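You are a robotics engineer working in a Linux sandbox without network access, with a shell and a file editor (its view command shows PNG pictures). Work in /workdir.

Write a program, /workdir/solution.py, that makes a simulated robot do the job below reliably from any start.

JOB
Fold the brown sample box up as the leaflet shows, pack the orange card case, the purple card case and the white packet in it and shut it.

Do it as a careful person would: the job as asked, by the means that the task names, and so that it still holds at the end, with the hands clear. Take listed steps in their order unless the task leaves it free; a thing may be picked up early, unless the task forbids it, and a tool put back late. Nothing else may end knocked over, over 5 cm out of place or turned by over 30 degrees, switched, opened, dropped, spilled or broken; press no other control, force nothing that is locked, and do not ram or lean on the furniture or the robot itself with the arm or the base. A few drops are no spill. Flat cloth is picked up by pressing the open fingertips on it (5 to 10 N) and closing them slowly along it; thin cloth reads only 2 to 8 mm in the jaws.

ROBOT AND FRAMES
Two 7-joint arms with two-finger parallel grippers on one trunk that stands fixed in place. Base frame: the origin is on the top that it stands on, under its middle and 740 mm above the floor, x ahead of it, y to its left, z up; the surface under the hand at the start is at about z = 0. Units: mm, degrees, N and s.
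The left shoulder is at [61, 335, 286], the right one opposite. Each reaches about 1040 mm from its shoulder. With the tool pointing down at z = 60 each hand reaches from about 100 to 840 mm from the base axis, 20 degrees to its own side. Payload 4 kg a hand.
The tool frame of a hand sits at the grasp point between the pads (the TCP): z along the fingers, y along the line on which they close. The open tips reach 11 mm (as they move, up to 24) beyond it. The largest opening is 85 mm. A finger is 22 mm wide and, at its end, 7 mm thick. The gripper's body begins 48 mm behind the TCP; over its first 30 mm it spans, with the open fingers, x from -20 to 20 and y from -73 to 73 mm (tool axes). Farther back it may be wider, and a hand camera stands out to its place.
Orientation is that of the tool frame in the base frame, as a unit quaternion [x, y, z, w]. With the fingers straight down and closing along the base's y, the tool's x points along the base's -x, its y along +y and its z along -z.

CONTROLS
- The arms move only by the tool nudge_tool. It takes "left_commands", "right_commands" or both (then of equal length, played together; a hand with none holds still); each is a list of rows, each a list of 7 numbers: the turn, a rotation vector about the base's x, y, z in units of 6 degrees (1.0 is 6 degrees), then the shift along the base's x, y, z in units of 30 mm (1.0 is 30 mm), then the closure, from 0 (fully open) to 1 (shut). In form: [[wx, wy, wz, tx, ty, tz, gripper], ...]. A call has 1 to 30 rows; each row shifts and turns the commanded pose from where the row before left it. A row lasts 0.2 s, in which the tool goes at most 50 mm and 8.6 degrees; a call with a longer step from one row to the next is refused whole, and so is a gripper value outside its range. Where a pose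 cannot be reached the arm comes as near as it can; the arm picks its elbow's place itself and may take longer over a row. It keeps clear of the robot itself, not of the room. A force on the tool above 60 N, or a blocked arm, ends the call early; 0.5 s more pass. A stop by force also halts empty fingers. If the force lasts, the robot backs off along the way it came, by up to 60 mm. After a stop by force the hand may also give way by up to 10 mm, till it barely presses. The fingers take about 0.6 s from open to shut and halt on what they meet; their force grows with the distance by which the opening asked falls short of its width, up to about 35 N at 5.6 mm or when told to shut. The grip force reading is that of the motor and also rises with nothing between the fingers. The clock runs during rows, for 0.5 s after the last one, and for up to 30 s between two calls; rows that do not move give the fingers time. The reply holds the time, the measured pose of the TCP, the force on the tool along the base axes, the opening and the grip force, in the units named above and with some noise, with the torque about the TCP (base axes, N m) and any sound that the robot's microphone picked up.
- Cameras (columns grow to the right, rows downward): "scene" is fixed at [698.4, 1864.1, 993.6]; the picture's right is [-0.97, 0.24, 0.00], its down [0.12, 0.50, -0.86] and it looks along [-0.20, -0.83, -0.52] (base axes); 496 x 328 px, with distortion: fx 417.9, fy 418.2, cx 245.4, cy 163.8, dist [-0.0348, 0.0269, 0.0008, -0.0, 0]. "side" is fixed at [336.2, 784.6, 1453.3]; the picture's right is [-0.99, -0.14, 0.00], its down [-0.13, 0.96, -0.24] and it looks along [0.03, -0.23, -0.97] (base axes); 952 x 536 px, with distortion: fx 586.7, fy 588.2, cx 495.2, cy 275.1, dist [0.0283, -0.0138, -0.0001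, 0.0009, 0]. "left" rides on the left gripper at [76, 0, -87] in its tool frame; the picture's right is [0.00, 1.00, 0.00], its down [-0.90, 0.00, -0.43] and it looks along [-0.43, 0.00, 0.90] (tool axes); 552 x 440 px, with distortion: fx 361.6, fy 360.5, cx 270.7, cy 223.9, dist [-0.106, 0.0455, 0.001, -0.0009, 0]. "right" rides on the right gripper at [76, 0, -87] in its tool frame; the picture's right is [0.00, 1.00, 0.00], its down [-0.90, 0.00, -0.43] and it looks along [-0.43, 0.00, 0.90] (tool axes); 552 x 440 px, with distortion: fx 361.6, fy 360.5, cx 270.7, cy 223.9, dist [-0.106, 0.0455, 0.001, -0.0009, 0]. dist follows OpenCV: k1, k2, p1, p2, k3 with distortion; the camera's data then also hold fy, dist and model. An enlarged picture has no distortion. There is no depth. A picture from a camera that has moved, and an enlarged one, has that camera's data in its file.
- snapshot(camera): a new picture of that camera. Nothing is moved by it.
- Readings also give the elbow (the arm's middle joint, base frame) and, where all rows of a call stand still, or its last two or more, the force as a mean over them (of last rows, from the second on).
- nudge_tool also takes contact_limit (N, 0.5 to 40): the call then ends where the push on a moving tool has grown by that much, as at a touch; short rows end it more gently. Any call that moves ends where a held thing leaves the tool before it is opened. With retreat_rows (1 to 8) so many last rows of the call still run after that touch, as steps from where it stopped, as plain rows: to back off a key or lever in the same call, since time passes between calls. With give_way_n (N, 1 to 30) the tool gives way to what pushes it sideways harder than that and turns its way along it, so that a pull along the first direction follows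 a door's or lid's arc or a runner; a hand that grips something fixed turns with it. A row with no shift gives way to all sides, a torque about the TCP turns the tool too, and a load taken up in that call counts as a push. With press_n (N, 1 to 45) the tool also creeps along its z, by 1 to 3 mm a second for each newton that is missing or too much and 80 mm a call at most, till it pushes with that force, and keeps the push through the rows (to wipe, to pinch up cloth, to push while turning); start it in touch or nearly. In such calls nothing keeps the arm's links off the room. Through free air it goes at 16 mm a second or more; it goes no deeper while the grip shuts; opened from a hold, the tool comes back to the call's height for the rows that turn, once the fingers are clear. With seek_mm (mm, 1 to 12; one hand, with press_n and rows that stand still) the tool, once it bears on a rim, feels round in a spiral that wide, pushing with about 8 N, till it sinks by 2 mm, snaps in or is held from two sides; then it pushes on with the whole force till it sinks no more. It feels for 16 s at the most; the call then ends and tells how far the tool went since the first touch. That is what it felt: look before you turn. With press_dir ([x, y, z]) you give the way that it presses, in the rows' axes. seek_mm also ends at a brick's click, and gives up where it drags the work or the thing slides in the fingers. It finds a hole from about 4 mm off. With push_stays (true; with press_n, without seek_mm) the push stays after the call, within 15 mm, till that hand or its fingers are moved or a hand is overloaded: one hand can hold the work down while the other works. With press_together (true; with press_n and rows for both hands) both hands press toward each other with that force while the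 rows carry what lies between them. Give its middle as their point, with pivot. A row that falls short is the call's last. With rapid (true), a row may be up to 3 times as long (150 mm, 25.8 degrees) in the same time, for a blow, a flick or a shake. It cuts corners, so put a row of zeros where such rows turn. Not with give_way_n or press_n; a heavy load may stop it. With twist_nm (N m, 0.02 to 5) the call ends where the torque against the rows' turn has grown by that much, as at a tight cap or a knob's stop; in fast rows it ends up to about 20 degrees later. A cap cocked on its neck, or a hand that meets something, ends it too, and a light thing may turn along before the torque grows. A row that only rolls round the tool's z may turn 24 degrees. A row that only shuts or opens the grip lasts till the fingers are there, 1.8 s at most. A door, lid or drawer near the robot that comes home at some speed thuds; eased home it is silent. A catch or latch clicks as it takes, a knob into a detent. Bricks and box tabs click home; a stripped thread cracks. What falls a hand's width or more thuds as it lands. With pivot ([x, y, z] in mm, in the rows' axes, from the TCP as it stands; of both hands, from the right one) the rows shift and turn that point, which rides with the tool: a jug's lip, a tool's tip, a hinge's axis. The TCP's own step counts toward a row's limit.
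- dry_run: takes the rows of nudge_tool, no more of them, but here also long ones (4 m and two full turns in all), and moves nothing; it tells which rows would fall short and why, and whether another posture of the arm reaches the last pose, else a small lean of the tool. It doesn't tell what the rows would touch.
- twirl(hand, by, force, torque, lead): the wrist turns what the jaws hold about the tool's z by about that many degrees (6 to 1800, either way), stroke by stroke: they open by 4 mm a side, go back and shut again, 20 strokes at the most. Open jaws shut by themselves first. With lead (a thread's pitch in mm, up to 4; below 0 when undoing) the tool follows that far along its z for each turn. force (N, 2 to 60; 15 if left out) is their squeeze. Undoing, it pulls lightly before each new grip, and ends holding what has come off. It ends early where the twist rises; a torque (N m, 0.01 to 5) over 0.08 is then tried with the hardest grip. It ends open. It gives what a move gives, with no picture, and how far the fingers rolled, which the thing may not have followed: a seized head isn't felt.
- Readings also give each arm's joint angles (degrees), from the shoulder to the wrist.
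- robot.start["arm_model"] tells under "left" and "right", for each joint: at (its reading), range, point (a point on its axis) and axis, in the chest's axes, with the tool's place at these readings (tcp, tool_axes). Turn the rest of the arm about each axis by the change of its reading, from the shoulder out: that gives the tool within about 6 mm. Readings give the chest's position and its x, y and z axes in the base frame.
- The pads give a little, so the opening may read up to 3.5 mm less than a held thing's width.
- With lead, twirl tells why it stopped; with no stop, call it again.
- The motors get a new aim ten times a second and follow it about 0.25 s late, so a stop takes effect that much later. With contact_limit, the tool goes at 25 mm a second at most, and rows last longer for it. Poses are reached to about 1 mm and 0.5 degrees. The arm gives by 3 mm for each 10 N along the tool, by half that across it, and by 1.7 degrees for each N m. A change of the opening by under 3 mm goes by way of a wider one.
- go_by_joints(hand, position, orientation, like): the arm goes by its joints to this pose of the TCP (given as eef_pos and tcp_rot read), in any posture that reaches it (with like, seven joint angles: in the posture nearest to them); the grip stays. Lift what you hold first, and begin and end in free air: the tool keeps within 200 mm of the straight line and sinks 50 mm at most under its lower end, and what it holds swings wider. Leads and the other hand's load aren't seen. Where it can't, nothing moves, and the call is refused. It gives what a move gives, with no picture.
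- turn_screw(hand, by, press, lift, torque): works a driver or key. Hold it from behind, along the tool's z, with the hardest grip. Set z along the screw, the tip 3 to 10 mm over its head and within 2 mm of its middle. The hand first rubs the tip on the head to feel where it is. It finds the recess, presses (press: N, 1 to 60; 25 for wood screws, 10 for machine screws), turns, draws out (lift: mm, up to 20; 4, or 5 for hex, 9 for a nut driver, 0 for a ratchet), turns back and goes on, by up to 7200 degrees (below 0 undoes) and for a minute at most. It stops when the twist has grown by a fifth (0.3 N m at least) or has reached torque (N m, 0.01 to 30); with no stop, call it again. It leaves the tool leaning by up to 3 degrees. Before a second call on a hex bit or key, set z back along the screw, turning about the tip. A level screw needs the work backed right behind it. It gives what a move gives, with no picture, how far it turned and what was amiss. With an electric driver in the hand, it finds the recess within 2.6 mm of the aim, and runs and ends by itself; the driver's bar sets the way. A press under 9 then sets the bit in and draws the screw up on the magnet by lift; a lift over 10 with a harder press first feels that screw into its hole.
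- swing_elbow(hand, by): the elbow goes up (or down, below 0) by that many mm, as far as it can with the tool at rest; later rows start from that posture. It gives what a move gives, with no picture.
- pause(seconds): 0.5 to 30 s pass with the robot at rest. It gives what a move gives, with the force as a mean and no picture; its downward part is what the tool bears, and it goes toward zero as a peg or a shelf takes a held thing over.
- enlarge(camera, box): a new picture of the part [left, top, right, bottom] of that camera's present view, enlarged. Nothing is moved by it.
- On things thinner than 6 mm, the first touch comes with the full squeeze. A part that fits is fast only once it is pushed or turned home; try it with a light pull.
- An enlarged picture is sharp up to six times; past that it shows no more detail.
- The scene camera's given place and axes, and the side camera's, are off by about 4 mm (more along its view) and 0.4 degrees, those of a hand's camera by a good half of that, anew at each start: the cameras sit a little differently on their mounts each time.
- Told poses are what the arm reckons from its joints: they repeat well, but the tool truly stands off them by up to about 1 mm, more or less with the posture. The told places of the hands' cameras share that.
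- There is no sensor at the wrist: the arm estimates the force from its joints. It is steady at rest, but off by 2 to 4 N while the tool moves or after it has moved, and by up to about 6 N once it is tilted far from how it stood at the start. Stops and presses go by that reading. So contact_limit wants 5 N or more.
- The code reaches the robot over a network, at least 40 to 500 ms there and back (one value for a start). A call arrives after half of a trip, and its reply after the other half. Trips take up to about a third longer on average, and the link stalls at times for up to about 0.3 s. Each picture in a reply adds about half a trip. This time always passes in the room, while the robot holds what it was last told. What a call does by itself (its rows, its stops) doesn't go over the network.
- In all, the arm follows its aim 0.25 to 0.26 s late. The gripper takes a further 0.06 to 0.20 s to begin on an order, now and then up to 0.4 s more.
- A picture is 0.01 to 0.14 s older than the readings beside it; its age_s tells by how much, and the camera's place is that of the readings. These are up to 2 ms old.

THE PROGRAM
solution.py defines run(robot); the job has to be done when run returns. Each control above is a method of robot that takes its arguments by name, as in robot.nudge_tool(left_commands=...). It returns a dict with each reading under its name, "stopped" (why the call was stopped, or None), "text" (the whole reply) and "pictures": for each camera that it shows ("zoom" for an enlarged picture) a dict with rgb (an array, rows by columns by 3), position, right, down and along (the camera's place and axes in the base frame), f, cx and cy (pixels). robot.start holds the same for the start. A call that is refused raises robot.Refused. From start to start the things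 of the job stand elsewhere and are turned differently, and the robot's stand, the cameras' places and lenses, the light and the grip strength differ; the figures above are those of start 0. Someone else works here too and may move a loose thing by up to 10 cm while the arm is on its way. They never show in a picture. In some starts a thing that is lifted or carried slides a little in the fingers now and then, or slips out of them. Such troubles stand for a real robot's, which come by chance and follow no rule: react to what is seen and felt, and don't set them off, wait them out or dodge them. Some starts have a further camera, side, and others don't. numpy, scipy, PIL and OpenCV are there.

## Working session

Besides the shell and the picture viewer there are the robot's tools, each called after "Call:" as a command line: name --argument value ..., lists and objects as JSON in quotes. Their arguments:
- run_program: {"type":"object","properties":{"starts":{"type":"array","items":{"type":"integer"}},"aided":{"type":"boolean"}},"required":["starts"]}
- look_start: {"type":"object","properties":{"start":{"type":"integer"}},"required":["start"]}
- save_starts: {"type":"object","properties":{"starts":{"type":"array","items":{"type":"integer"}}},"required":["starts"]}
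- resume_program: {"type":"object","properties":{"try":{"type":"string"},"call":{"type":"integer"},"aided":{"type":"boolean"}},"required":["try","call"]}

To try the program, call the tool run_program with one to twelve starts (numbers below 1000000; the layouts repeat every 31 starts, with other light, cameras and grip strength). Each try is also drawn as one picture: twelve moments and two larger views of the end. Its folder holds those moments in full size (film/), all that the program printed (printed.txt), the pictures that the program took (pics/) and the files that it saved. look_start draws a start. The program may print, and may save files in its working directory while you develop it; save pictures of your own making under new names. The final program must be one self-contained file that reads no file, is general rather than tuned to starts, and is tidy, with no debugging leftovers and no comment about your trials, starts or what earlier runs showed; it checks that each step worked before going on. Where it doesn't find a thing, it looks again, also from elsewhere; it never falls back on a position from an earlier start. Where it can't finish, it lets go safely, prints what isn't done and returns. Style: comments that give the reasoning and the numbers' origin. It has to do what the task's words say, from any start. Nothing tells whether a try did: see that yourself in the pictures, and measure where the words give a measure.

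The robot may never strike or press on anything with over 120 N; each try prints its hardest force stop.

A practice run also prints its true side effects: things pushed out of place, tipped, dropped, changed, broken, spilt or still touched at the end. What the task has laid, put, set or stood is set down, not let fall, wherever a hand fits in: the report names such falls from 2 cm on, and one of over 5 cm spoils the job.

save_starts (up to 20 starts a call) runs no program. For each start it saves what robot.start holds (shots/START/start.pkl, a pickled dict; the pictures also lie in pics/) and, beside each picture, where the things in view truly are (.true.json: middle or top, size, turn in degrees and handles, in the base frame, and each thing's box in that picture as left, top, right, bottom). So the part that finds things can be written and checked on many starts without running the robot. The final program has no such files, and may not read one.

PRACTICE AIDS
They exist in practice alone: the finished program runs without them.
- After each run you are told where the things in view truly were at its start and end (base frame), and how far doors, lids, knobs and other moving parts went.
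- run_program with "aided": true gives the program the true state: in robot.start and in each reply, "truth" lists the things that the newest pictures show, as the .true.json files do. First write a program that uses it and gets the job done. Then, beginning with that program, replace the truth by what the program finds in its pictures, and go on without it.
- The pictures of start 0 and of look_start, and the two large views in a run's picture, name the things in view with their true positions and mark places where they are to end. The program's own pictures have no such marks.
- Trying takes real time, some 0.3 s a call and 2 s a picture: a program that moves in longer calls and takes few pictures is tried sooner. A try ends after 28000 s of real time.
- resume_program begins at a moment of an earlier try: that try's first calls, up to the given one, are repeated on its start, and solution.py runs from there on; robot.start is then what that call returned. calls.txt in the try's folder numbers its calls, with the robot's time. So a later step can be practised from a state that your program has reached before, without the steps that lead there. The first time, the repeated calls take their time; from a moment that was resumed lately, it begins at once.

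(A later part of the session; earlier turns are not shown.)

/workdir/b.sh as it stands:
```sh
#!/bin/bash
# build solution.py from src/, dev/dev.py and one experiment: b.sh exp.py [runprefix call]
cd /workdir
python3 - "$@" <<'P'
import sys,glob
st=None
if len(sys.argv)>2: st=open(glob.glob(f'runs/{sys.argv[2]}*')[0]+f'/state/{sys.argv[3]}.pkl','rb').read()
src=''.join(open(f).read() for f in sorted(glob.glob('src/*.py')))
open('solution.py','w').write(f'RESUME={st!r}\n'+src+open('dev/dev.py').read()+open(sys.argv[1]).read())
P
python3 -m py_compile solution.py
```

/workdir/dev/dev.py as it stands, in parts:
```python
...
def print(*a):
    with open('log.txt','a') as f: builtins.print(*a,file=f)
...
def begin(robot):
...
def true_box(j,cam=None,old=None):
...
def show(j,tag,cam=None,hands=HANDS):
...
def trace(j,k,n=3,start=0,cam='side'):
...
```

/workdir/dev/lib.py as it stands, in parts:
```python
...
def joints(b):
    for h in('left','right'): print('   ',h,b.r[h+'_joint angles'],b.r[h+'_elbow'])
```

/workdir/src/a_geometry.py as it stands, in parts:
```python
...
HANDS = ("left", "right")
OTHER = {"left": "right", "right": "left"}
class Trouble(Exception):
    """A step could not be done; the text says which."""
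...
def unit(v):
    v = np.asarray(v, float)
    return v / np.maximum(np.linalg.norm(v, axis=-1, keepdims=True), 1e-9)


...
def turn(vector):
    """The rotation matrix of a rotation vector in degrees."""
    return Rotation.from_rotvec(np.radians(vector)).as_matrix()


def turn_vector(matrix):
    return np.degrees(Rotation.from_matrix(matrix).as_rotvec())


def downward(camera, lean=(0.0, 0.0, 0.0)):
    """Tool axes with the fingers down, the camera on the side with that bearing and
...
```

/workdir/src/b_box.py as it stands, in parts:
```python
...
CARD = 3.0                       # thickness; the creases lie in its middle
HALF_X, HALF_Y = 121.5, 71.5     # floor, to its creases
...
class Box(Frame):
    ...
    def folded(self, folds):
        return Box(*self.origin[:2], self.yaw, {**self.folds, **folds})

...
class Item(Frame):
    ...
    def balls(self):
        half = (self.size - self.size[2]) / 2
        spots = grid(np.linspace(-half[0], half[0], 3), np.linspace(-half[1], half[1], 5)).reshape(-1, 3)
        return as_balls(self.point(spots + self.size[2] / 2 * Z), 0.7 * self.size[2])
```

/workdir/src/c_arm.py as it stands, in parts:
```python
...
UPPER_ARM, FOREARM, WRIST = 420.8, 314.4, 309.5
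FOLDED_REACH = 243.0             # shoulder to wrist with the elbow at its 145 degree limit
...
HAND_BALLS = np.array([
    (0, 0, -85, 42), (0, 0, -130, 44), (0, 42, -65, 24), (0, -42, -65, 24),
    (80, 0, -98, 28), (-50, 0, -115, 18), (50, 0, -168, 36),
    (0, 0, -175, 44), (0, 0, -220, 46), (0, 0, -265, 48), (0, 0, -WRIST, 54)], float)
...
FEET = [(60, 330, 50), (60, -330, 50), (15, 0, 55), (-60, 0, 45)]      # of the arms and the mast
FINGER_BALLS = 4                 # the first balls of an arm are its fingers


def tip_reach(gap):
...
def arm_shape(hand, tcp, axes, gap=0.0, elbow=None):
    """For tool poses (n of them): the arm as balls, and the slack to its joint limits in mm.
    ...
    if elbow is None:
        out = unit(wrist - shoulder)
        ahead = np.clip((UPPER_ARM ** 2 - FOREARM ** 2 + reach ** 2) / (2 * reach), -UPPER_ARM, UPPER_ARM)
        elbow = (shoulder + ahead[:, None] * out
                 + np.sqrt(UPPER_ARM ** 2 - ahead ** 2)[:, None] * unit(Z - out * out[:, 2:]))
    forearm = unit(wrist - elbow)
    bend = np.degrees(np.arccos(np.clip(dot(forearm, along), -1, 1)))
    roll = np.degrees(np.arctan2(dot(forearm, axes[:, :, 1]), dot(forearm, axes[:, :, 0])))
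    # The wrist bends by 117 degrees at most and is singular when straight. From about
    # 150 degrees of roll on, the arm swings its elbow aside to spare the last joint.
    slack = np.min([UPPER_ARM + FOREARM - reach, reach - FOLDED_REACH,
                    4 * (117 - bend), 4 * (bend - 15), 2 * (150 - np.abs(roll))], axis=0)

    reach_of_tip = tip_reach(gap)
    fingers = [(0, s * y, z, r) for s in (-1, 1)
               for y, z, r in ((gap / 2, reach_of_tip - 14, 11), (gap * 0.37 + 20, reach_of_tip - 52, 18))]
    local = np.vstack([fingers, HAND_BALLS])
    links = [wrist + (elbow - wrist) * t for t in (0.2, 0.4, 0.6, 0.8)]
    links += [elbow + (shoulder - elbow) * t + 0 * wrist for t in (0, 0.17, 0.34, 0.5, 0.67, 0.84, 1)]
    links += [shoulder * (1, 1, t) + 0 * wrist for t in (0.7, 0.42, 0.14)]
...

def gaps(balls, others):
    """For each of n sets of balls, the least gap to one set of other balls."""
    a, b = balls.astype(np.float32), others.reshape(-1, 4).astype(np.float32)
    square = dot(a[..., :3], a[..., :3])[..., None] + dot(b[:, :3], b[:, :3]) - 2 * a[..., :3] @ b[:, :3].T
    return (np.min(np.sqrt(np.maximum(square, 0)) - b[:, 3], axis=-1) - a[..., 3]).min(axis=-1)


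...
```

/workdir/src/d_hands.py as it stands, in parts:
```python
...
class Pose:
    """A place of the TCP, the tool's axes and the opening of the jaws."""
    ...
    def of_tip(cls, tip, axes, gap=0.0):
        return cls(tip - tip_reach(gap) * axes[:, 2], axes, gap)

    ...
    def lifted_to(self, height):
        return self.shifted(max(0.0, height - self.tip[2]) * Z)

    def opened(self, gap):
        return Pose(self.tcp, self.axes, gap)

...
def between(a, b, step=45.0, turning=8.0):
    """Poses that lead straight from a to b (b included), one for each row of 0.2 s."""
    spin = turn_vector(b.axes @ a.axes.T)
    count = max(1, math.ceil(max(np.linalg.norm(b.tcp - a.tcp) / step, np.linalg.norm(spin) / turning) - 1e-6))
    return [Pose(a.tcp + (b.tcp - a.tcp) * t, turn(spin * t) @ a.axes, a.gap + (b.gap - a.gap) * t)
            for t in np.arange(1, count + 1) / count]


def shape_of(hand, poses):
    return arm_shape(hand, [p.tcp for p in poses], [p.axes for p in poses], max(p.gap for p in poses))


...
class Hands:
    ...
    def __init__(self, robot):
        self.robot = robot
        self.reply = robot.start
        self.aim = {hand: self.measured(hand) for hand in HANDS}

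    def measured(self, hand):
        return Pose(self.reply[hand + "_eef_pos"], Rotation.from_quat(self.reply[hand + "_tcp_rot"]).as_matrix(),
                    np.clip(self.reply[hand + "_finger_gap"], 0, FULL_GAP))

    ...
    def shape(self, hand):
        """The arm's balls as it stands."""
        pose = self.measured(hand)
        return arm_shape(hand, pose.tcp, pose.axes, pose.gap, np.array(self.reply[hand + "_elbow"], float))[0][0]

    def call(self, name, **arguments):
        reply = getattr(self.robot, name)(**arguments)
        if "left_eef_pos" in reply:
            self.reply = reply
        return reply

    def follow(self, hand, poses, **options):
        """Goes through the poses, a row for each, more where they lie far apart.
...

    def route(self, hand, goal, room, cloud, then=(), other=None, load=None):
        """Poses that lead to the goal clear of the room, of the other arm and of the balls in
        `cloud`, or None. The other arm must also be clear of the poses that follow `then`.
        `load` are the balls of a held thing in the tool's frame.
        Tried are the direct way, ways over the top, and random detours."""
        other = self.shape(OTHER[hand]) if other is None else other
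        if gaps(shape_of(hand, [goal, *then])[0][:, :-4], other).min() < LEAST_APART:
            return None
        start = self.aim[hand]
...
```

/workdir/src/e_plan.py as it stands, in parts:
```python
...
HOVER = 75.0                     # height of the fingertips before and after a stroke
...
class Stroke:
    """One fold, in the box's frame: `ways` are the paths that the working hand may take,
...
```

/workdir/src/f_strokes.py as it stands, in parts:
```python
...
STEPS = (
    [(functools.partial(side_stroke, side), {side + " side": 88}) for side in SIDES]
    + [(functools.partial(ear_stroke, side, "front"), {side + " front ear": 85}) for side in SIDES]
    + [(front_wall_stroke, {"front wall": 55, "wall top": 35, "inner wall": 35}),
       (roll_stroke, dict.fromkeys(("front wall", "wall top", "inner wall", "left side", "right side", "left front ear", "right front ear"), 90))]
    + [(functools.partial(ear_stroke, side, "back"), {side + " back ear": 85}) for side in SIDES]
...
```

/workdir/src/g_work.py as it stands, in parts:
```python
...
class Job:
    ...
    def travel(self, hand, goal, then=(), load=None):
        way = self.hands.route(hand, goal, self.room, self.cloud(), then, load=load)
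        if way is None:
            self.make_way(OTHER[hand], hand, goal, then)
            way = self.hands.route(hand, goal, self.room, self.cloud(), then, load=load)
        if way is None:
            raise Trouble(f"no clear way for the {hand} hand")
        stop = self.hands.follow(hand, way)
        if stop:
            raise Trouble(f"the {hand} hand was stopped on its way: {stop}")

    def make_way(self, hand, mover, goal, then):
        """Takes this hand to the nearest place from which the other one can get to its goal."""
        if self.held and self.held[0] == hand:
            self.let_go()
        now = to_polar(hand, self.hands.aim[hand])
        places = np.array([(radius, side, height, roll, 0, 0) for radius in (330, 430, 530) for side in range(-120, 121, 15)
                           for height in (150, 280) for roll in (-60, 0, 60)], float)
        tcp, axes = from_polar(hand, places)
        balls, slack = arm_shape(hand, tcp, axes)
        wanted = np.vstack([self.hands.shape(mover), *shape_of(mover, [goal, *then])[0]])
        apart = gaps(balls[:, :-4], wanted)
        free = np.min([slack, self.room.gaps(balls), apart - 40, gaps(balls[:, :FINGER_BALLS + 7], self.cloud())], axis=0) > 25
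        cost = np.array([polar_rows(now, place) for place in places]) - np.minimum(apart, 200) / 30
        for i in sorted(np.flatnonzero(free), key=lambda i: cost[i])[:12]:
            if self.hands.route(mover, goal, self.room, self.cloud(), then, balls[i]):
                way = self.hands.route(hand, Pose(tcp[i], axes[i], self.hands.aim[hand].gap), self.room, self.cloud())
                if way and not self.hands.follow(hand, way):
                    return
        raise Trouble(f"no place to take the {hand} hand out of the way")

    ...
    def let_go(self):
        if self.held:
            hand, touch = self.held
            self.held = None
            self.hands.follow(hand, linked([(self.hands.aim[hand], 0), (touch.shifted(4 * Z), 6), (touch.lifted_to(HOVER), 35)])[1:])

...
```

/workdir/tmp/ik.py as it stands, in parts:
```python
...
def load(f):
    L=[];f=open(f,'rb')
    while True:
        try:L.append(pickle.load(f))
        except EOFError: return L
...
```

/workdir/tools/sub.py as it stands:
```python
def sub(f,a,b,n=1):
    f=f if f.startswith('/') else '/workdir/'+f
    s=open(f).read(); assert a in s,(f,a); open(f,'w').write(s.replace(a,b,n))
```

```bash
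cd /workdir && for f in e15 e20 e22 e24 e19; do echo "### $f"; cat dev/$f.py; done; cat tmp/ik.py; ls runs | tail -30
```

```text
### e15
def on_inner(x, wall, roll, radius):
    top=min(roll-10,90)
    box = Box(0, 0, 0, {"front wall": wall, "wall top": top, "inner wall": roll-top})
    return box.on_panel("inner wall", (x, FRONT_CREASE - TOP - radius), 0), -box.placing("inner wall")[0][:, 2]
def curling_way(x, axes):
    half=tip_extent(axes,Y)
    way = []
    for wall, roll, radius in np.vstack([np.linspace((83, 28, 35), (98, 34, 34), 3), np.linspace((98, 42, 36), (98, 50, 42), 2)]):
        face, outward = on_inner(x, wall, roll, radius)
        way.append(facing_pose(face + yielding(axes, -9 * outward), Y, axes))
    def over(wall,roll,force):
        return Pose.of_tip(on_inner(x,wall,roll,42.5)[0]+yielding(axes,np.array(force,float)),axes)
    way+=between(way[-1],over(98,50,(0,5,-10)),4)+[over(98,50,(0,5,-10))]
    way+=[over(w,r,(0,-2,-10)) for w,r in ((94,54),(90,58),(86,62),(86,70),(86,78),(86,86),(86,94))]
    for roll in np.arange(102,191,8):
        face,outward=on_inner(x,86+4*np.clip((roll-140)/40,0,1),roll,42.5-half)
        way.append(facing_pose(face+yielding(axes,-11*outward),-Y,axes))
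    way+=[way[-1]]*2
    return way+between(way[-1],way[-1].shifted(20*Y+5*Z),6)+between(way[-1].shifted(20*Y+5*Z),way[-1].shifted(20*Y).lifted_to(HOVER),20)
def main(robot):
    j=begin(robot); j.box=true_box(j,'side',j.box)
    trace(j,front_wall_stroke(j.box.folds),2,34); show(j,'end','side')
### e20
def on_inner(x, wall, roll, radius):
    top=min(roll-10,90)
    box = Box(0, 0, 0, {"front wall": wall, "wall top": top, "inner wall": roll-top})
    return box.on_panel("inner wall", (x, FRONT_CREASE - TOP - radius), 0), -box.placing("inner wall")[0][:, 2]
def rolling_way(x,wall,roll,camera):
    def over(wall,direction,force,lean):
        axes=downward(camera,-lean*Y)
        return Pose.of_tip(on_inner(x,wall,direction-wall,42.5)[0]+yielding(axes,np.array(force,float)),axes)
    d0=wall+roll
    first=over(wall,d0,(0,0,0),12)
    way=linked([(first.shifted(25*Z),0),(first.shifted(4*Z),12),(over(wall,d0,(0,2,-14),12),4)])
    for d in np.arange(d0+8,201,8):
        way.append(over(np.interp(d,(d0+15,150,190),(wall,76,84)),d,(0,np.interp(d,(d0,150,180),(5,2,-2)),np.interp(d,(d0,140,190,200),(-14,-10,-10,-20))),np.interp(d,(110,190),(12,-15))))
    for d in np.arange(205,271,6):
        axes=downward(camera,np.interp(d,(225,260),(15,8))*Y)
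        w=np.interp(d,(200,260),(85,90))
        face,outward=on_inner(x,w,d-w,42.5-np.interp(d,(205,250),(9,7)))
        way.append(facing_pose(face+yielding(axes,-np.interp(d,(205,230,255),(24,14,10))*outward),-Y,axes))
    way+=[way[-1].shifted(-k*Y) for k in range(2,24,2)]
    return way
def roll2(folds):
    roll = folds["wall top"] + folds["inner wall"]
    ways = [rolling_way(0, folds["front wall"], roll, camera) for camera in (90, -90)]
    holds = [(0, y, CARD) for y in (55,95,140)]
    return Stroke("inner wall", ways, holds, [{"front wall": 90}],press=48)
def trace2(j,k,n=3,start=0,cam='side',limit=35):
    plan=share(k,j.box,j.room,j.held); j.plan=plan; show_plan(j)
    way=[p.placed(j.box) for p in plan.way]
    j.hold(OTHER[plan.worker],plan.hold,k.press); j.travel(plan.worker,way[0])
    if not j.held: j.hold(OTHER[plan.worker],plan.hold,k.press)
    show(j,'ready',cam); way=way[1:]
    if start: j.hands.follow(plan.worker,way[:start]); show(j,str(start),hands=[plan.worker])
    for i in range(start,len(way),n):
        r=j.hands.follow(plan.worker,way[i:i+n]); show(j,f"{i+n} aim {j.box.local(way[i:i+n][-1].tip).round(1).tolist()} {(r or '')[:30]}",hands=[plan.worker])
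        if r or np.linalg.norm(j.hands.force(plan.worker))>limit: break
def main(robot):
    j=begin(robot); H=j.hands
    a=H.aim['left']; Yb=j.box.axes[:,1]
    H.follow('left',linked([(a,0),(a.shifted(18*Z-5*Yb),8),(a.shifted(35*Z-35*Yb),10),(a.shifted(60*Z-60*Yb),20)])[1:])
    j.box=true_box(j,'side',j.box)
    trace2(j,roll2(j.box.folds),2,12,limit=45); show(j,'end','side')
### e22
def main(robot):
    j=begin(robot); H=j.hands; j.box=true_box(j,'side',j.box); B=j.box
    j.let_go()
    axes=downward(90)
    p=Pose.of_tip(np.array([0,-68,50.]),axes)
    H.go('left',p.lifted_to(HOVER).placed(B),20); H.go('left',p.shifted(2*Z).placed(B),10)
    for k in (2,5,8,11,14,17,20,14,8,2,-10):
        r=H.follow('left',[p.shifted(-k*Z).placed(B)]); show(j,f'down{k} {r}',hands=['left'])
    show(j,'up','side')
### e24
def about_back(pose, angle, lean):
    """This pose carried round the back wall's crease as the tray tips by `angle`."""
    hinge = np.array([0, HALF_Y, CARD / 2])
    return Pose.of_tip(hinge + turn(-angle * X) @ (pose.tip - hinge), turn(-lean * X) @ pose.axes, pose.gap)
def tipping_stroke(folds):
    ways = []
    for s in (-1, 1):
        for camera in (90, -90):
            for first in (-30, -15):
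                grip = Pose.of_tip(np.array([s * HALF_X, -35, 22.0]), downward(camera, first * Y))
                wide = grip.opened(40)
                arc = [about_back(grip, a, a) for a in np.arange(0, 43, 6)]
                ways.append(between(wide.lifted_to(HOVER), wide, 20) + between(wide, grip, 5) + [grip] * 3 + arc + arc[::-1] + [wide] * 3
                            + between(wide, wide.lifted_to(HOVER), 25))
                ways[-1].insert(0, wide.lifted_to(HOVER))
    holds = [(x, 102, CARD) for x in (-45, 0, 45)]
    return Stroke("back wall's crease", ways, holds, [{}], press=30)
def main(robot):
    j=begin(robot); H=j.hands; j.box=true_box(j,'side',j.box)
    for h in HANDS:
        t=H.reply['clock']; r=H.call('swing_elbow',hand=h,by=200); print(h,r['clock']-t,r['stopped'],r[h+'_elbow'],r[h+'_joint angles'],(H.measured(h).tcp-H.aim[h].tcp).round(1),r['text'][-200:])
    j.box=j.box.folded({'left front ear':90,'right front ear':90,'back wall':0,'lid':0})
    for i in (9,10):
        k=STEPS[i][0](j.box.folds); trace(j,k,4,20); show(j,'end','side'); j.box=true_box(j,None,j.box).folded({'back wall':0,'lid':0})
    k=STEPS[11][0](j.box.folds); trace(j,k,4,20); show(j,'end','side'); j.box=true_box(j,None,j.box).folded({'back wall':0,'lid':0})
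    trace(j,tipping_stroke(j.box.folds),4,8); j.let_go(); show(j,'free','side')
### e19
def zoom_at(j,cam,point,half):
    r=j.hands.call('snapshot',camera=cam); V=View(r['pictures'][cam],[]); u,v=V.pixels(j.box.point(point))
    w,h=V.size
    box=[int(max(0,u-half)),int(max(0,v-half*.7)),int(min(w,u+half)),int(min(h,v+half*.7))]
    try: j.hands.call('enlarge',camera=cam,box=box)
    except Exception as e: print(cam,box,e)
def main(robot):
    j=begin(robot); H=j.hands; j.box=true_box(j,'side',j.box); B=j.box
    zoom_at(j,'side',(-20,-60,10),80); zoom_at(j,'left',(67,-60,3),120); zoom_at(j,'right',(-67,-60,3),120); zoom_at(j,'scene',(0,-60,3),60)
    print(H.reply['truth'][:20])
import sys,glob,pickle; sys.path.insert(0,'tools')
exec(open('tools/off.py').read())
np.set_printoptions(suppress=True,precision=1,linewidth=170)
S=pickle.load(open('shots/26/start.pkl','rb')); CH=np.array(S['chest position'])
def fk(h,q):
    m=S['arm_model'][h]; R=np.eye(3); t=np.zeros(3); P=[];A=[]
    for p,a,d in zip(np.array(m['point']),unit(m['axis']),np.array(q)-m['at']):
        P.append(R@p+t); A.append(R@a); r=turn(a*d); t=t+R@(p-r@p); R=R@r
    return np.array(P)+CH,np.array(A),R@m['tcp']+t+CH,R@np.array(m['tool_axes']).T
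def step(h,q,tcp,axes,W=np.ones(7),it=3,lam=1e-4):
    for _ in range(it):
        P,A,p,R=fk(h,q); J=np.vstack([np.cross(A,p-P).T/1000,A.T])
        e=np.concatenate([(tcp-p)/1000,np.radians(turn_vector(axes@R.T))])
        q=q+np.degrees(W*(J.T@np.linalg.solve((J*W)@J.T+lam*np.eye(6),e)))
    return q
def load(f):
    L=[];f=open(f,'rb')
    while True:
        try:L.append(pickle.load(f))
        except EOFError: return L
def predict(h,k,before,**o):
    q,tcp,axes=before[h]; q=np.array(q,float); Q=[]
    for row in k[h+'_commands']:
        for _ in range(2):
            tcp=tcp+15*np.array(row[3:6]); axes=turn(3*np.array(row[:3]))@axes; q=step(h,q,tcp,axes,**o)
        Q.append(q)
    return q,np.array(Q)
if __name__=='__main__':
  for k,before,after,stop in load(glob.glob('runs/041*/rows.pkl')[0]):
    for h in HANDS:
        if h+'_commands' in k:
            q,Q=predict(h,k,before); e=fk(h,q)[0][3]-fk(h,after[h])[0][3]
            print(h[0],len(Q),'min j6 %3.0f'%abs(Q[:,5]).min(),'max j7 %3.0f'%abs(Q[:,6]).max(),np.array(after[h]).round().astype(int),'err',(q-after[h]).round().astype(int),'elbow %.0f'%np.linalg.norm(e))
017_start0
017_start12
017_start24
017_start7
018_start24
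019_start26
019_start28
020_start28
021_start26
021_start28
022_start26
023_start26
024_start26
025_start26
026_start26
027_start26
028_start26
029_start26
030_start26
031_start26
032_start26
033_start26
034_start26
035_start26
036_start26
037_start26
038_start26
039_start26
040_start26
041_start26
```

View /workdir/tmp/leaflet.png

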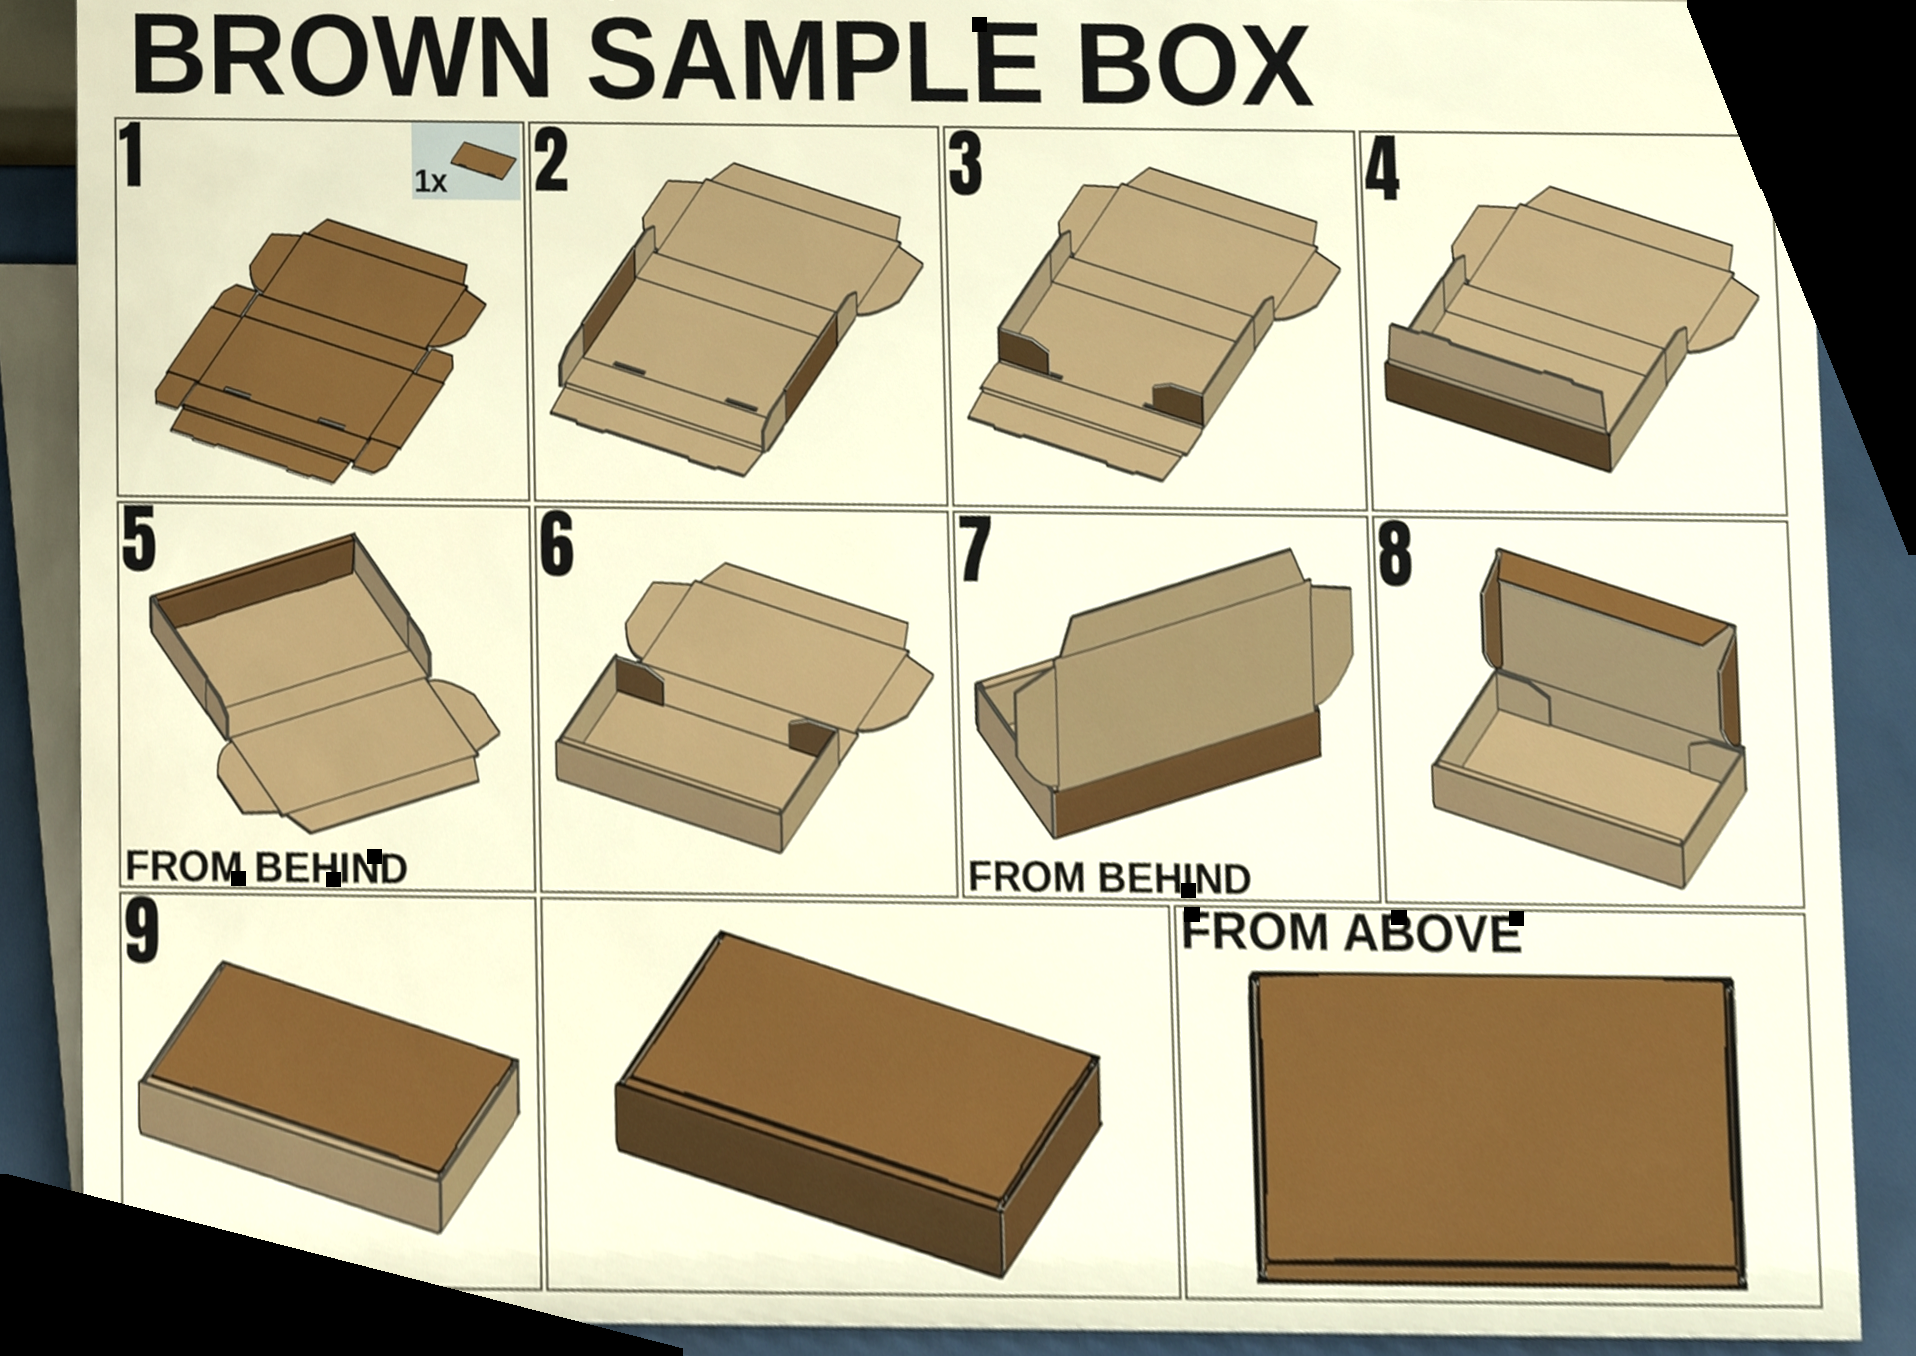

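```bash
cd /workdir && cat tools/sub.py && python3 - <<'P'
import sys; sys.path.insert(0,'tools')
from sub import sub
sub('src/c_arm.py','''def gaps(balls, others):''','''class Chain:
    """An arm's joints. The robot takes the least joint motion for each row, so that the elbow
    drifts from its highest place; this rehearses where it goes."""

    def __init__(self, model, chest):
        self.points, self.axes = np.array(model["point"]) + chest, unit(model["axis"])
        self.readings, self.tcp = np.array(model["at"]), np.array(model["tcp"]) + chest

    def place(self, angles):
        """The joints' points and axes, the TCP and the tool's turn from the model's posture."""
        rotation, shift, points, axes = np.eye(3), np.zeros(3), [], []
        for point, axis, joint in zip(self.points, self.axes, turn(self.axes * (angles - self.readings)[:, None])):
            points.append(rotation @ point + shift)
            axes.append(rotation @ axis)
            rotation, shift = rotation @ joint, shift + rotation @ (point - joint @ point)
        return np.array(points), np.array(axes), rotation @ self.tcp + shift, rotation

    def elbows(self, angles, poses):
        """The elbow's places at the poses, the first of which the arm has at these angles."""
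        angles = np.array(angles, float)
        _, _, first_tcp, first_turn = self.place(angles)
        elbows = []
        for pose in poses:
            for _ in range(2):
                points, axes, tcp, rotation = self.place(angles)
                error = np.concatenate([(first_tcp + pose.tcp - poses[0].tcp - tcp) / 1000, np.radians(
                    turn_vector(pose.axes @ poses[0].axes.T @ first_turn @ rotation.T))])
                jacobian = np.vstack([np.cross(axes, tcp - points).T / 1000, axes.T])
                angles = angles + np.degrees(jacobian.T @ np.linalg.solve(jacobian @ jacobian.T + 1e-4 * np.eye(6), error))
            elbows.append(points[3])
        return np.array(elbows)


def gaps(balls, others):''')
sub('src/c_arm.py','''FINGER_BALLS = 4                 # the first balls of an arm are its fingers
''','''FINGER_BALLS = 4                 # the first balls of an arm are its fingers
ELBOW_BALL = FINGER_BALLS + len(HAND_BALLS) + 4
''')
sub('src/c_arm.py','''    # The wrist bends by 117 degrees at most and is singular when straight. From about
    # 150 degrees of roll on, the arm swings its elbow aside to spare the last joint.
    slack = np.min([UPPER_ARM + FOREARM - reach, reach - FOLDED_REACH,
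                    4 * (117 - bend), 4 * (bend - 15), 2 * (150 - np.abs(roll))], axis=0)''','''    # The wrist bends by 117 degrees at most. The elbow is thrown aside when the wrist is nearly
    # straight or right over the shoulder, and from about 150 degrees of roll on.
    slack = np.min([UPPER_ARM + FOREARM - reach, reach - FOLDED_REACH, np.linalg.norm((wrist - shoulder)[:, :2], axis=1) - 130,
                    4 * (117 - bend), 4 * (bend - 22), 2 * (150 - np.abs(roll))], axis=0)''')
sub('src/d_hands.py','''        self.aim = {hand: self.measured(hand) for hand in HANDS}
''','''        self.aim = {hand: self.measured(hand) for hand in HANDS}
        self.chains = {hand: Chain(robot.start["arm_model"][hand], np.array(robot.start["chest position"])) for hand in HANDS}
''')
sub('src/d_hands.py','''    def route(self, hand, goal''','''    def traverse(self, hand, poses, room):
        """Follows a route through free air. Routes are planned with the elbow at its highest, so it
        is swung back up wherever it would drift far, or toward the room or the other arm."""
        other, swung = self.shape(OTHER[hand]), False
        while poses:
            elbows = self.chains[hand].elbows(self.reply[hand + "_joint angles"], [self.aim[hand], *poses])[1:]
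            planned, _ = shape_of(hand, poses)
            real, _ = shape_of(hand, poses, elbows)
            drift = np.linalg.norm(elbows - planned[:, ELBOW_BALL, :3], axis=1)
            free = [np.minimum(room.gaps(balls), gaps(balls[:, :-4], other)) for balls in (real, planned)]
            risky = np.flatnonzero((drift > 150) | (free[0] < np.minimum(free[1] - 8, 25)))
            count = max(int(swung), risky[0] - 1) if len(risky) else len(poses)
            part, poses = poses[:count], poses[count:]
            stop = self.follow(hand, part + part[-1:])
            if stop:
                return stop
            if poses or drift[-1] > 45:
                self.call("swing_elbow", hand=hand, by=250)
                swung = True
            # At rest in free air the reading is the truth; later rows are steps from it.
            self.aim[hand] = self.measured(hand).opened(self.aim[hand].gap)
        return None

    def route(self, hand, goal''')
sub('src/d_hands.py','''def shape_of(hand, poses):
    return arm_shape(hand, [p.tcp for p in poses], [p.axes for p in poses], max(p.gap for p in poses))''','''def shape_of(hand, poses, elbows=None):
    return arm_shape(hand, [p.tcp for p in poses], [p.axes for p in poses], max(p.gap for p in poses), elbows)''')
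sub('src/g_work.py','stop = self.hands.follow(hand, way)\n        if stop:\n            raise Trouble(f"the {hand} hand was stopped','stop = self.hands.traverse(hand, way, self.room)\n        if stop:\n            raise Trouble(f"the {hand} hand was stopped')
sub('src/g_work.py','if way and not self.hands.follow(hand, way):','if way and not self.hands.traverse(hand, way, self.room):')
P
cat tools/off.py; python3 - <<'P'
import pickle
S=pickle.load(open('/workdir/shots/26/start.pkl','rb')); print(S.keys()); print(S['arm_model']['left'])
P
cat runs/040*/log.txt | cut -c1-220 | tail -30; cat runs/041*/log.txt | cut -c1-220 | tail -40
```

```text
def sub(f,a,b,n=1):
    f=f if f.startswith('/') else '/workdir/'+f
    s=open(f).read(); assert a in s,(f,a); open(f,'w').write(s.replace(a,b,n))
import sys,json,pickle,glob,time,builtins
import numpy as np
exec(''.join(open(f).read() for f in sorted(glob.glob('/workdir/src/*.py'))))
POSES=json.load(open('/workdir/tools/poses.json'))
class FakeRobot:
    def __init__(s,n): s.start=pickle.load(open(f'/workdir/shots/{n}/start.pkl','rb'))
def start_views(n,cams=('scene','side')):
    r=FakeRobot(n); H=Hands(r); balls=np.vstack([H.shape(h) for h in HANDS]+[MAST_BALLS])
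    return [View(r.start['pictures'][c],balls) for c in cams if c in r.start['pictures']]
def truths(n):
    T={}
    for f in glob.glob(f'/workdir/shots/{n}/pics/*.true.json'):
        for t in json.load(open(f))['things']: T[t['name']]=t
    return T
def sheet(ims,nx,w,name='/workdir/tmp/m.png'):
    ims=[cv2.resize(i,(w,int(w*ims[0].shape[0]/ims[0].shape[1])),interpolation=cv2.INTER_AREA) for i in ims]
    while len(ims)%nx: ims.append(ims[0]*0)
    cv2.imwrite(name,np.vstack([np.hstack(ims[i:i+nx]) for i in range(0,len(ims),nx)])[...,::-1])
def line(im,v,P,c,closed=True,k=1):
    P=np.array(P,float); Q=np.vstack([np.linspace(a,b,8) for a,b in zip(P,np.roll(P,-1,0) if closed else P[1:])])
    cv2.polylines(im,[np.round(((v.pixels(Q)+.5)*k-.5)*8).astype(np.int32)],False,c,1,cv2.LINE_AA,3)
def corners(T):
    return [np.r_[np.linalg.solve(np.array([T[i,:2],T[(i+1)%4,:2]]),[T[i,3],T[(i+1)%4,3]]),0] for i in range(4)]
dict_keys(['stopped', 'text', 'clock', 'left_eef_pos', 'left_tcp_rot', 'left_wrist_force', 'left_ft_torque', 'left_finger_gap', 'left_gripper_force', 'left_joint angles', 'left_elbow', 'right_eef_pos', 'right_tcp_rot', 'right_wrist_force', 'right_ft_torque', 'right_finger_gap', 'right_gripper_force', 'right_joint angles', 'right_elbow', 'chest position', 'chest axes', 'pictures', 'arm_model'])
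{'at': [-0.69, 21.71, -38.22, 90.87, 13.89, 72.27, 140.17], 'range': [[-175.0, 175.0], [-126.0, 126.0], [-175.0, 175.0], [2.0, 145.0], [-175.0, 175.0], [-117.0, 117.0], [-175.0, 175.0]], 'point': [[60.0, 330.0, -128.3], [59.9, 335.4, 0.0], [137.7, 342.7, 195.5], [211.9, 338.6, 392.4], [360.8, 206.4, 330.4], [438.2, 141.7, 298.1], [438.0, 141.6, 130.6]], 'axis': [[0.0, 0.0, -1.0], [-0.0121, 0.9999, 0.0], [0.3698, 0.0045, 0.9291], [0.5653, 0.7925, -0.2288], [0.7317, -0.6098, -0.3047], [0.6402, 0.7682, -0.0003], [-0.0003, 0.0, -1.0]], 'slides': [False, False, False, False, False, False, False], 'tcp': [437.9, 141.5, -11.4], 'tool_axes': [[-1.0, -0.0005, 0.0003], [-0.0005, 1.0, -0.0001], [-0.0003, 0.0, -1.0]]}
[209] ready t=350 box [428.0, -90.0] y176.0 TILT7 IW=91 BW=3 LID=4 LS=89 LBE=80 RS=89 RFE=90 RBE=83 | l [54.6, 195.1, 2.8] f[1, -2, 27] | r [-173.5, 197.2, 74.7] f[0, 0, 1]
[210] 20 d[-0.8, 1.5] 0.2 TILT7 LW=12 | r [-164.2, 200.2, 7.3] f[-12, 5, 1]
[211] 24 aim [-153.2, 197.1, 18.3]  d[0.2, 1.6] 0.2 TILT7 LW=34 | r [-159.5, 199.4, 19.8] f[-9, 3, 2]
[212] 28 aim [-145.8, 197.0, 27.6]  d[0.2, 1.6] 0.2 TILT7 LW=55 | r [-150.2, 198.2, 29.4] f[-6, 2, 2]
[213] 32 aim [-130.8, 197.0, 31.5]  d[0.2, 1.6] 0.2 TILT7 LW=80 | r [-135.4, 197.8, 35.6] f[-6, 2, 7]
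[214] 36 aim [-113.8, 197.0, 28.8]  d[0.2, 1.6] 0.2 TILT7 LW=114 | r [-116.6, 197.6, 30.2] f[-4, 2, 3]
[215] 40 aim [-101.9, 197.0, 18.0]  d[0.2, 1.6] 0.2 TILT7 LW=145 | r [-103.9, 197.2, 20.1] f[-1, 2, 6]
[216] 44 aim [-98.1, 197.0, 6.4]  d[0.2, 1.6] 0.2 TILT7 LW=169 | r [-98.5, 197.1, 8.5] f[-1, 0, 5]
[217] 48 aim [-119.1, 197.0, 30.2]  d[0.2, 1.6] 0.2 TILT7 LW=107 | r [-120.4, 196.9, 30.8] f[0, 2, 1]
[218] 52 aim [-145.7, 197.0, 75.0]  d[0.2, 1.6] 0.2 TILT7 LW=88 | r [-146.7, 196.8, 75.0] f[1, 1, 0]
[219] end t=366 box [428.0, -91.0] y176.0 TILT7 IW=92 BW=3 LID=4 LS=89 LBE=80 LW=88 RS=89 RFE=90 RBE=83 | l [54.9, 195.4, 2.8] f[2, -1, 28] | r [-146.7, 196.8, 75.0] f[1, 1, 0]
   plan 27 worker left cam 95 hold [-55.0, 220.0, 11.0] roll 6 lean [23.0, 33.0]
   TEXT 222 the right upper arm leant on something, up to 170 N
   TEXT 222 stopped in row 6 (right hand): the arm was blocked (upper arm on something outside); the commanded pose is now the measured one
 line 1314, in run
    try: main(robot)
         ~~~~^^^^^^^
  File "solution.py", line 1339, in main
    k=STEPS[i][0](j.box.folds); trace(j,k,4,20); show(j,'end','side'); j.box=true_box(j,None,j.box).folded({'back wall':0,'lid':0})
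                                ~~~~~^^^^^^^^^^
  File "solution.py", line 1289, in trace
    j.hold(OTHER[plan.worker],plan.hold,k.press); j.travel(plan.worker,way[0])
    ~~~~~~^^^^^^^^^^^^^^^^^^^^^^^^^^^^^^^^^^^^^^
  File "solution.py", line 973, in hold
    self.travel(hand, touch.lifted_to(HOVER), [touch])
    ~~~~~~~~~~~^^^^^^^^^^^^^^^^^^^^^^^^^^^^^^^^^^^^^^^
  File "solution.py", line 942, in travel
    raise Trouble(f"the {hand} hand was stopped on its way: {stop}")
<run_path>.Trouble: the right hand was stopped on its way: stopped in row 6 (right hand): the arm was blocked (upper arm on something outside); the commanded pose is now the measured one

   TEXT 3 left hand out of reach, approached as far as the arm can: row 1
   TEXT 9 left hand out of reach, approached as far as the arm can: row 1
   TEXT 13 left hand out of reach, approached as far as the arm can: row 1
   TEXT 17 left hand out of reach, approached as far as the arm can: row 1
   TEXT 21 left hand out of reach, approached as far as the arm can: row 1
   TEXT 26 left hand out of reach, approached as far as the arm can: row 1
   TEXT 30 left hand out of reach, approached as far as the arm can: row 1
   TEXT 34 left hand out of reach, approached as far as the arm can: row 1
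   TEXT 38 left hand out of reach, approached as far as the arm can: row 1
   TEXT 40 left hand out of reach, approached as far as the arm can: row 5 (row 5: joint 1 at its end (1 is at the shoulder); short by 12.0 mm and 7.0 degrees)
25 out of reach
```

```bash
cd /workdir && cat > dev/e25.py <<'E'
def about_back(pose, angle, lean):
    hinge = np.array([0, HALF_Y, CARD / 2])
    return Pose.of_tip(hinge + turn(-angle * X) @ (pose.tip - hinge), turn(-lean * X) @ pose.axes, pose.gap)
def tipping_stroke(folds):
    ways = []
    for s in (-1, 1):
        for camera in (90, -90):
            for first in (-30, -15):
                grip = Pose.of_tip(np.array([s * HALF_X, -5, 20.0]), downward(camera, first * Y))
                wide = grip.opened(30)
                arc = [about_back(grip, a, a) for a in np.arange(0, 55, 6)]
                ways.append([wide.lifted_to(HOVER)]+between(wide.lifted_to(HOVER), wide, 20) + between(wide, grip, 5) + [grip] * 3 + arc + arc[::-1] + [wide] * 3
                            + between(wide, wide.lifted_to(HOVER), 25))
    holds = [(x, 102, CARD) for x in (-45, 0, 45)]
    return Stroke("back wall's crease", ways, holds, [{}], press=30)
def flat(j): j.box=true_box(j,None,j.box).folded({'back wall':0,'lid':0})
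def main(robot):
    j=begin(robot); H=j.hands; j.box=true_box(j,'side',j.box)
    j.box=j.box.folded({'left front ear':90,'right front ear':90,'back wall':0,'lid':0})
    trace(j,tipping_stroke(j.box.folds),3,6); j.let_go(); show(j,'free','side'); flat(j)
    for i in (9,10,11):
        k=STEPS[i][0](j.box.folds); trace(j,k,6,20); show(j,'end','side'); flat(j)
    j.let_go(); show(j,'free','side')
E
./b.sh dev/e25.py 039_start26 199 && echo ok
```

```text
ok
```

Call:
resume_program --try "039_start26" --call 199 --aided true

```text
start 26: the program ran to its end; ended at 428 s after 57 calls; force stops 0; side effects: boxing bench is still touched; picture: runs/042_start26/film.png
truly, at the start (base frame, mm): brown sample box middle [218.0, 77.0, 2.0], turned 172.0 degrees; orange card case middle [474.0, -4.0, 9.0], turned -36.0 degrees; brown sample box inside top [218.0, 75.0, 3.0], turned 172.0 degrees; purple card case middle [364.0, -264.0, 9.0], turned -152.0 degrees; white packet middle [483.0, -217.0, 10.0], turned -101.0 degrees; brown sample box left front ear middle [374.0, 152.0, 2.0], turned to -0.0 degrees (shut 90.0, open 0.0); brown sample box left side middle [361.0, 56.0, 2.0], turned to 0.0 degrees (shut 90.0, open 0.0); brown sample box left back ear middle [347.0, -36.0, 2.0], turned to 0.0 degrees (shut 90.0, open 0.0); brown sample box front wall middle [231.0, 170.0, 2.0], turned to -0.0 degrees (shut 90.0, open 0.0); brown sample box wall top middle [235.0, 196.0, 2.0], turned to -0.0 degrees (shut 90.0, open 0.0); brown sample box inner wall middle [239.0, 221.0, 2.0], turned to -0.0 degrees (shut 90.0, open 0.0); brown sample box left lid wing middle [324.0, -127.0, 2.0], turned to 0.0 degrees (shut 90.0, open 0.0);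 brown sample box back wall middle [204.0, -16.0, 2.0], turned to -0.0 degrees (shut 90.0, open 0.0); brown sample box lid flap middle [179.0, -188.0, 2.0], turned to 0.0 degrees (shut 90.0, open 0.0); brown sample box lid middle [191.0, -104.0, 2.0], turned to -0.0 degrees (shut 90.0, open 0.0); brown sample box right front ear middle [89.0, 194.0, 2.0], turned to -0.0 degrees (shut 90.0, open 0.0)
truly, at the end (base frame, mm): brown sample box middle [406.0, -83.0, 2.0], turned 152.0 degrees; orange card case middle [704.0, -236.0, 9.0], turned -66.0 degrees; brown sample box inside top [406.0, -85.0, 3.0], turned 152.0 degrees; purple card case middle [354.0, -480.0, 9.0], turned 169.0 degrees; white packet middle [494.0, -515.0, 10.0], turned -139.0 degrees; brown sample box left lid wing middle [428.0, -295.0, 48.0], turned to 89.1 degrees (shut 90.0, open 0.0); brown sample box lid flap middle [285.0, -314.0, 56.0], turned to 0.1 degrees (shut 90.0, open 0.0); brown sample box lid middle [323.0, -242.0, 31.0], turned to 4.7 degrees (shut 90.0, open 0.0); brown sample box right lid wing middle [203.0, -182.0, 32.0], turned to 0.5 degrees (shut 90.0, open 0.0); brown sample box left back ear middle [458.0, -193.0, 24.0], turned to 79.3 degrees (shut 90.0, open 0.0); brown sample box back wall middle [363.0, -166.0, 6.0], turned to 12.4 degrees (shut 90.0, open 0.0); brown sample box right back ear middle [287.0, -102.0, 25.0], turned to 82.5 degrees (shut 90.0, open 0.0); brown sample box left side middle [514.0, -140.0, 24.0], turned to 89.9 degrees (shut 90.0, open 0.0); brown sample box right side middle [299.0, -27.0, 24.0], turned to 88.8 degrees (shut 90.0, open 0.0); brown sample box inner wall middle [437.0, -26.0, 25.0], turned to 96.6 degrees (shut 90.0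, open 0.0); brown sample box wall top middle [438.0, -23.0, 47.0], turned to 82.4 degrees (shut 90.0, open 0.0)
truly, parts that move: brown sample box left front ear turns from 90 (shut) to 0 (open) degrees: -0 at the start, -0 to -0 on the way, -0 at the end; brown sample box left side turns from 90 (shut) to 0 (open) degrees: 0 at the start, 0 to 90 on the way, 89.9 at the end; brown sample box left back ear turns from 90 (shut) to 0 (open) degrees: 0 at the start, 0 to 87.1 on the way, 79.3 at the end; brown sample box front wall turns from 90 (shut) to 0 (open) degrees: -0 at the start, -0 to 89.4 on the way, 89.4 at the end; brown sample box wall top turns from 90 (shut) to 0 (open) degrees: -0 at the start, -0 to 87.7 on the way, 82.4 at the end; brown sample box inner wall turns from 90 (shut) to 0 (open) degrees: -0 at the start, -0 to 96.6 on the way, 96.6 at the end; brown sample box left lid wing turns from 90 (shut) to 0 (open) degrees: 0 at the start, 0 to 170.8 on the way, 89.1 at the end; brown sample box back wall turns from 90 (shut) to 0 (open) degrees: -0 at the start, -0 to 56.2 on the way, 12.4 at the end
```

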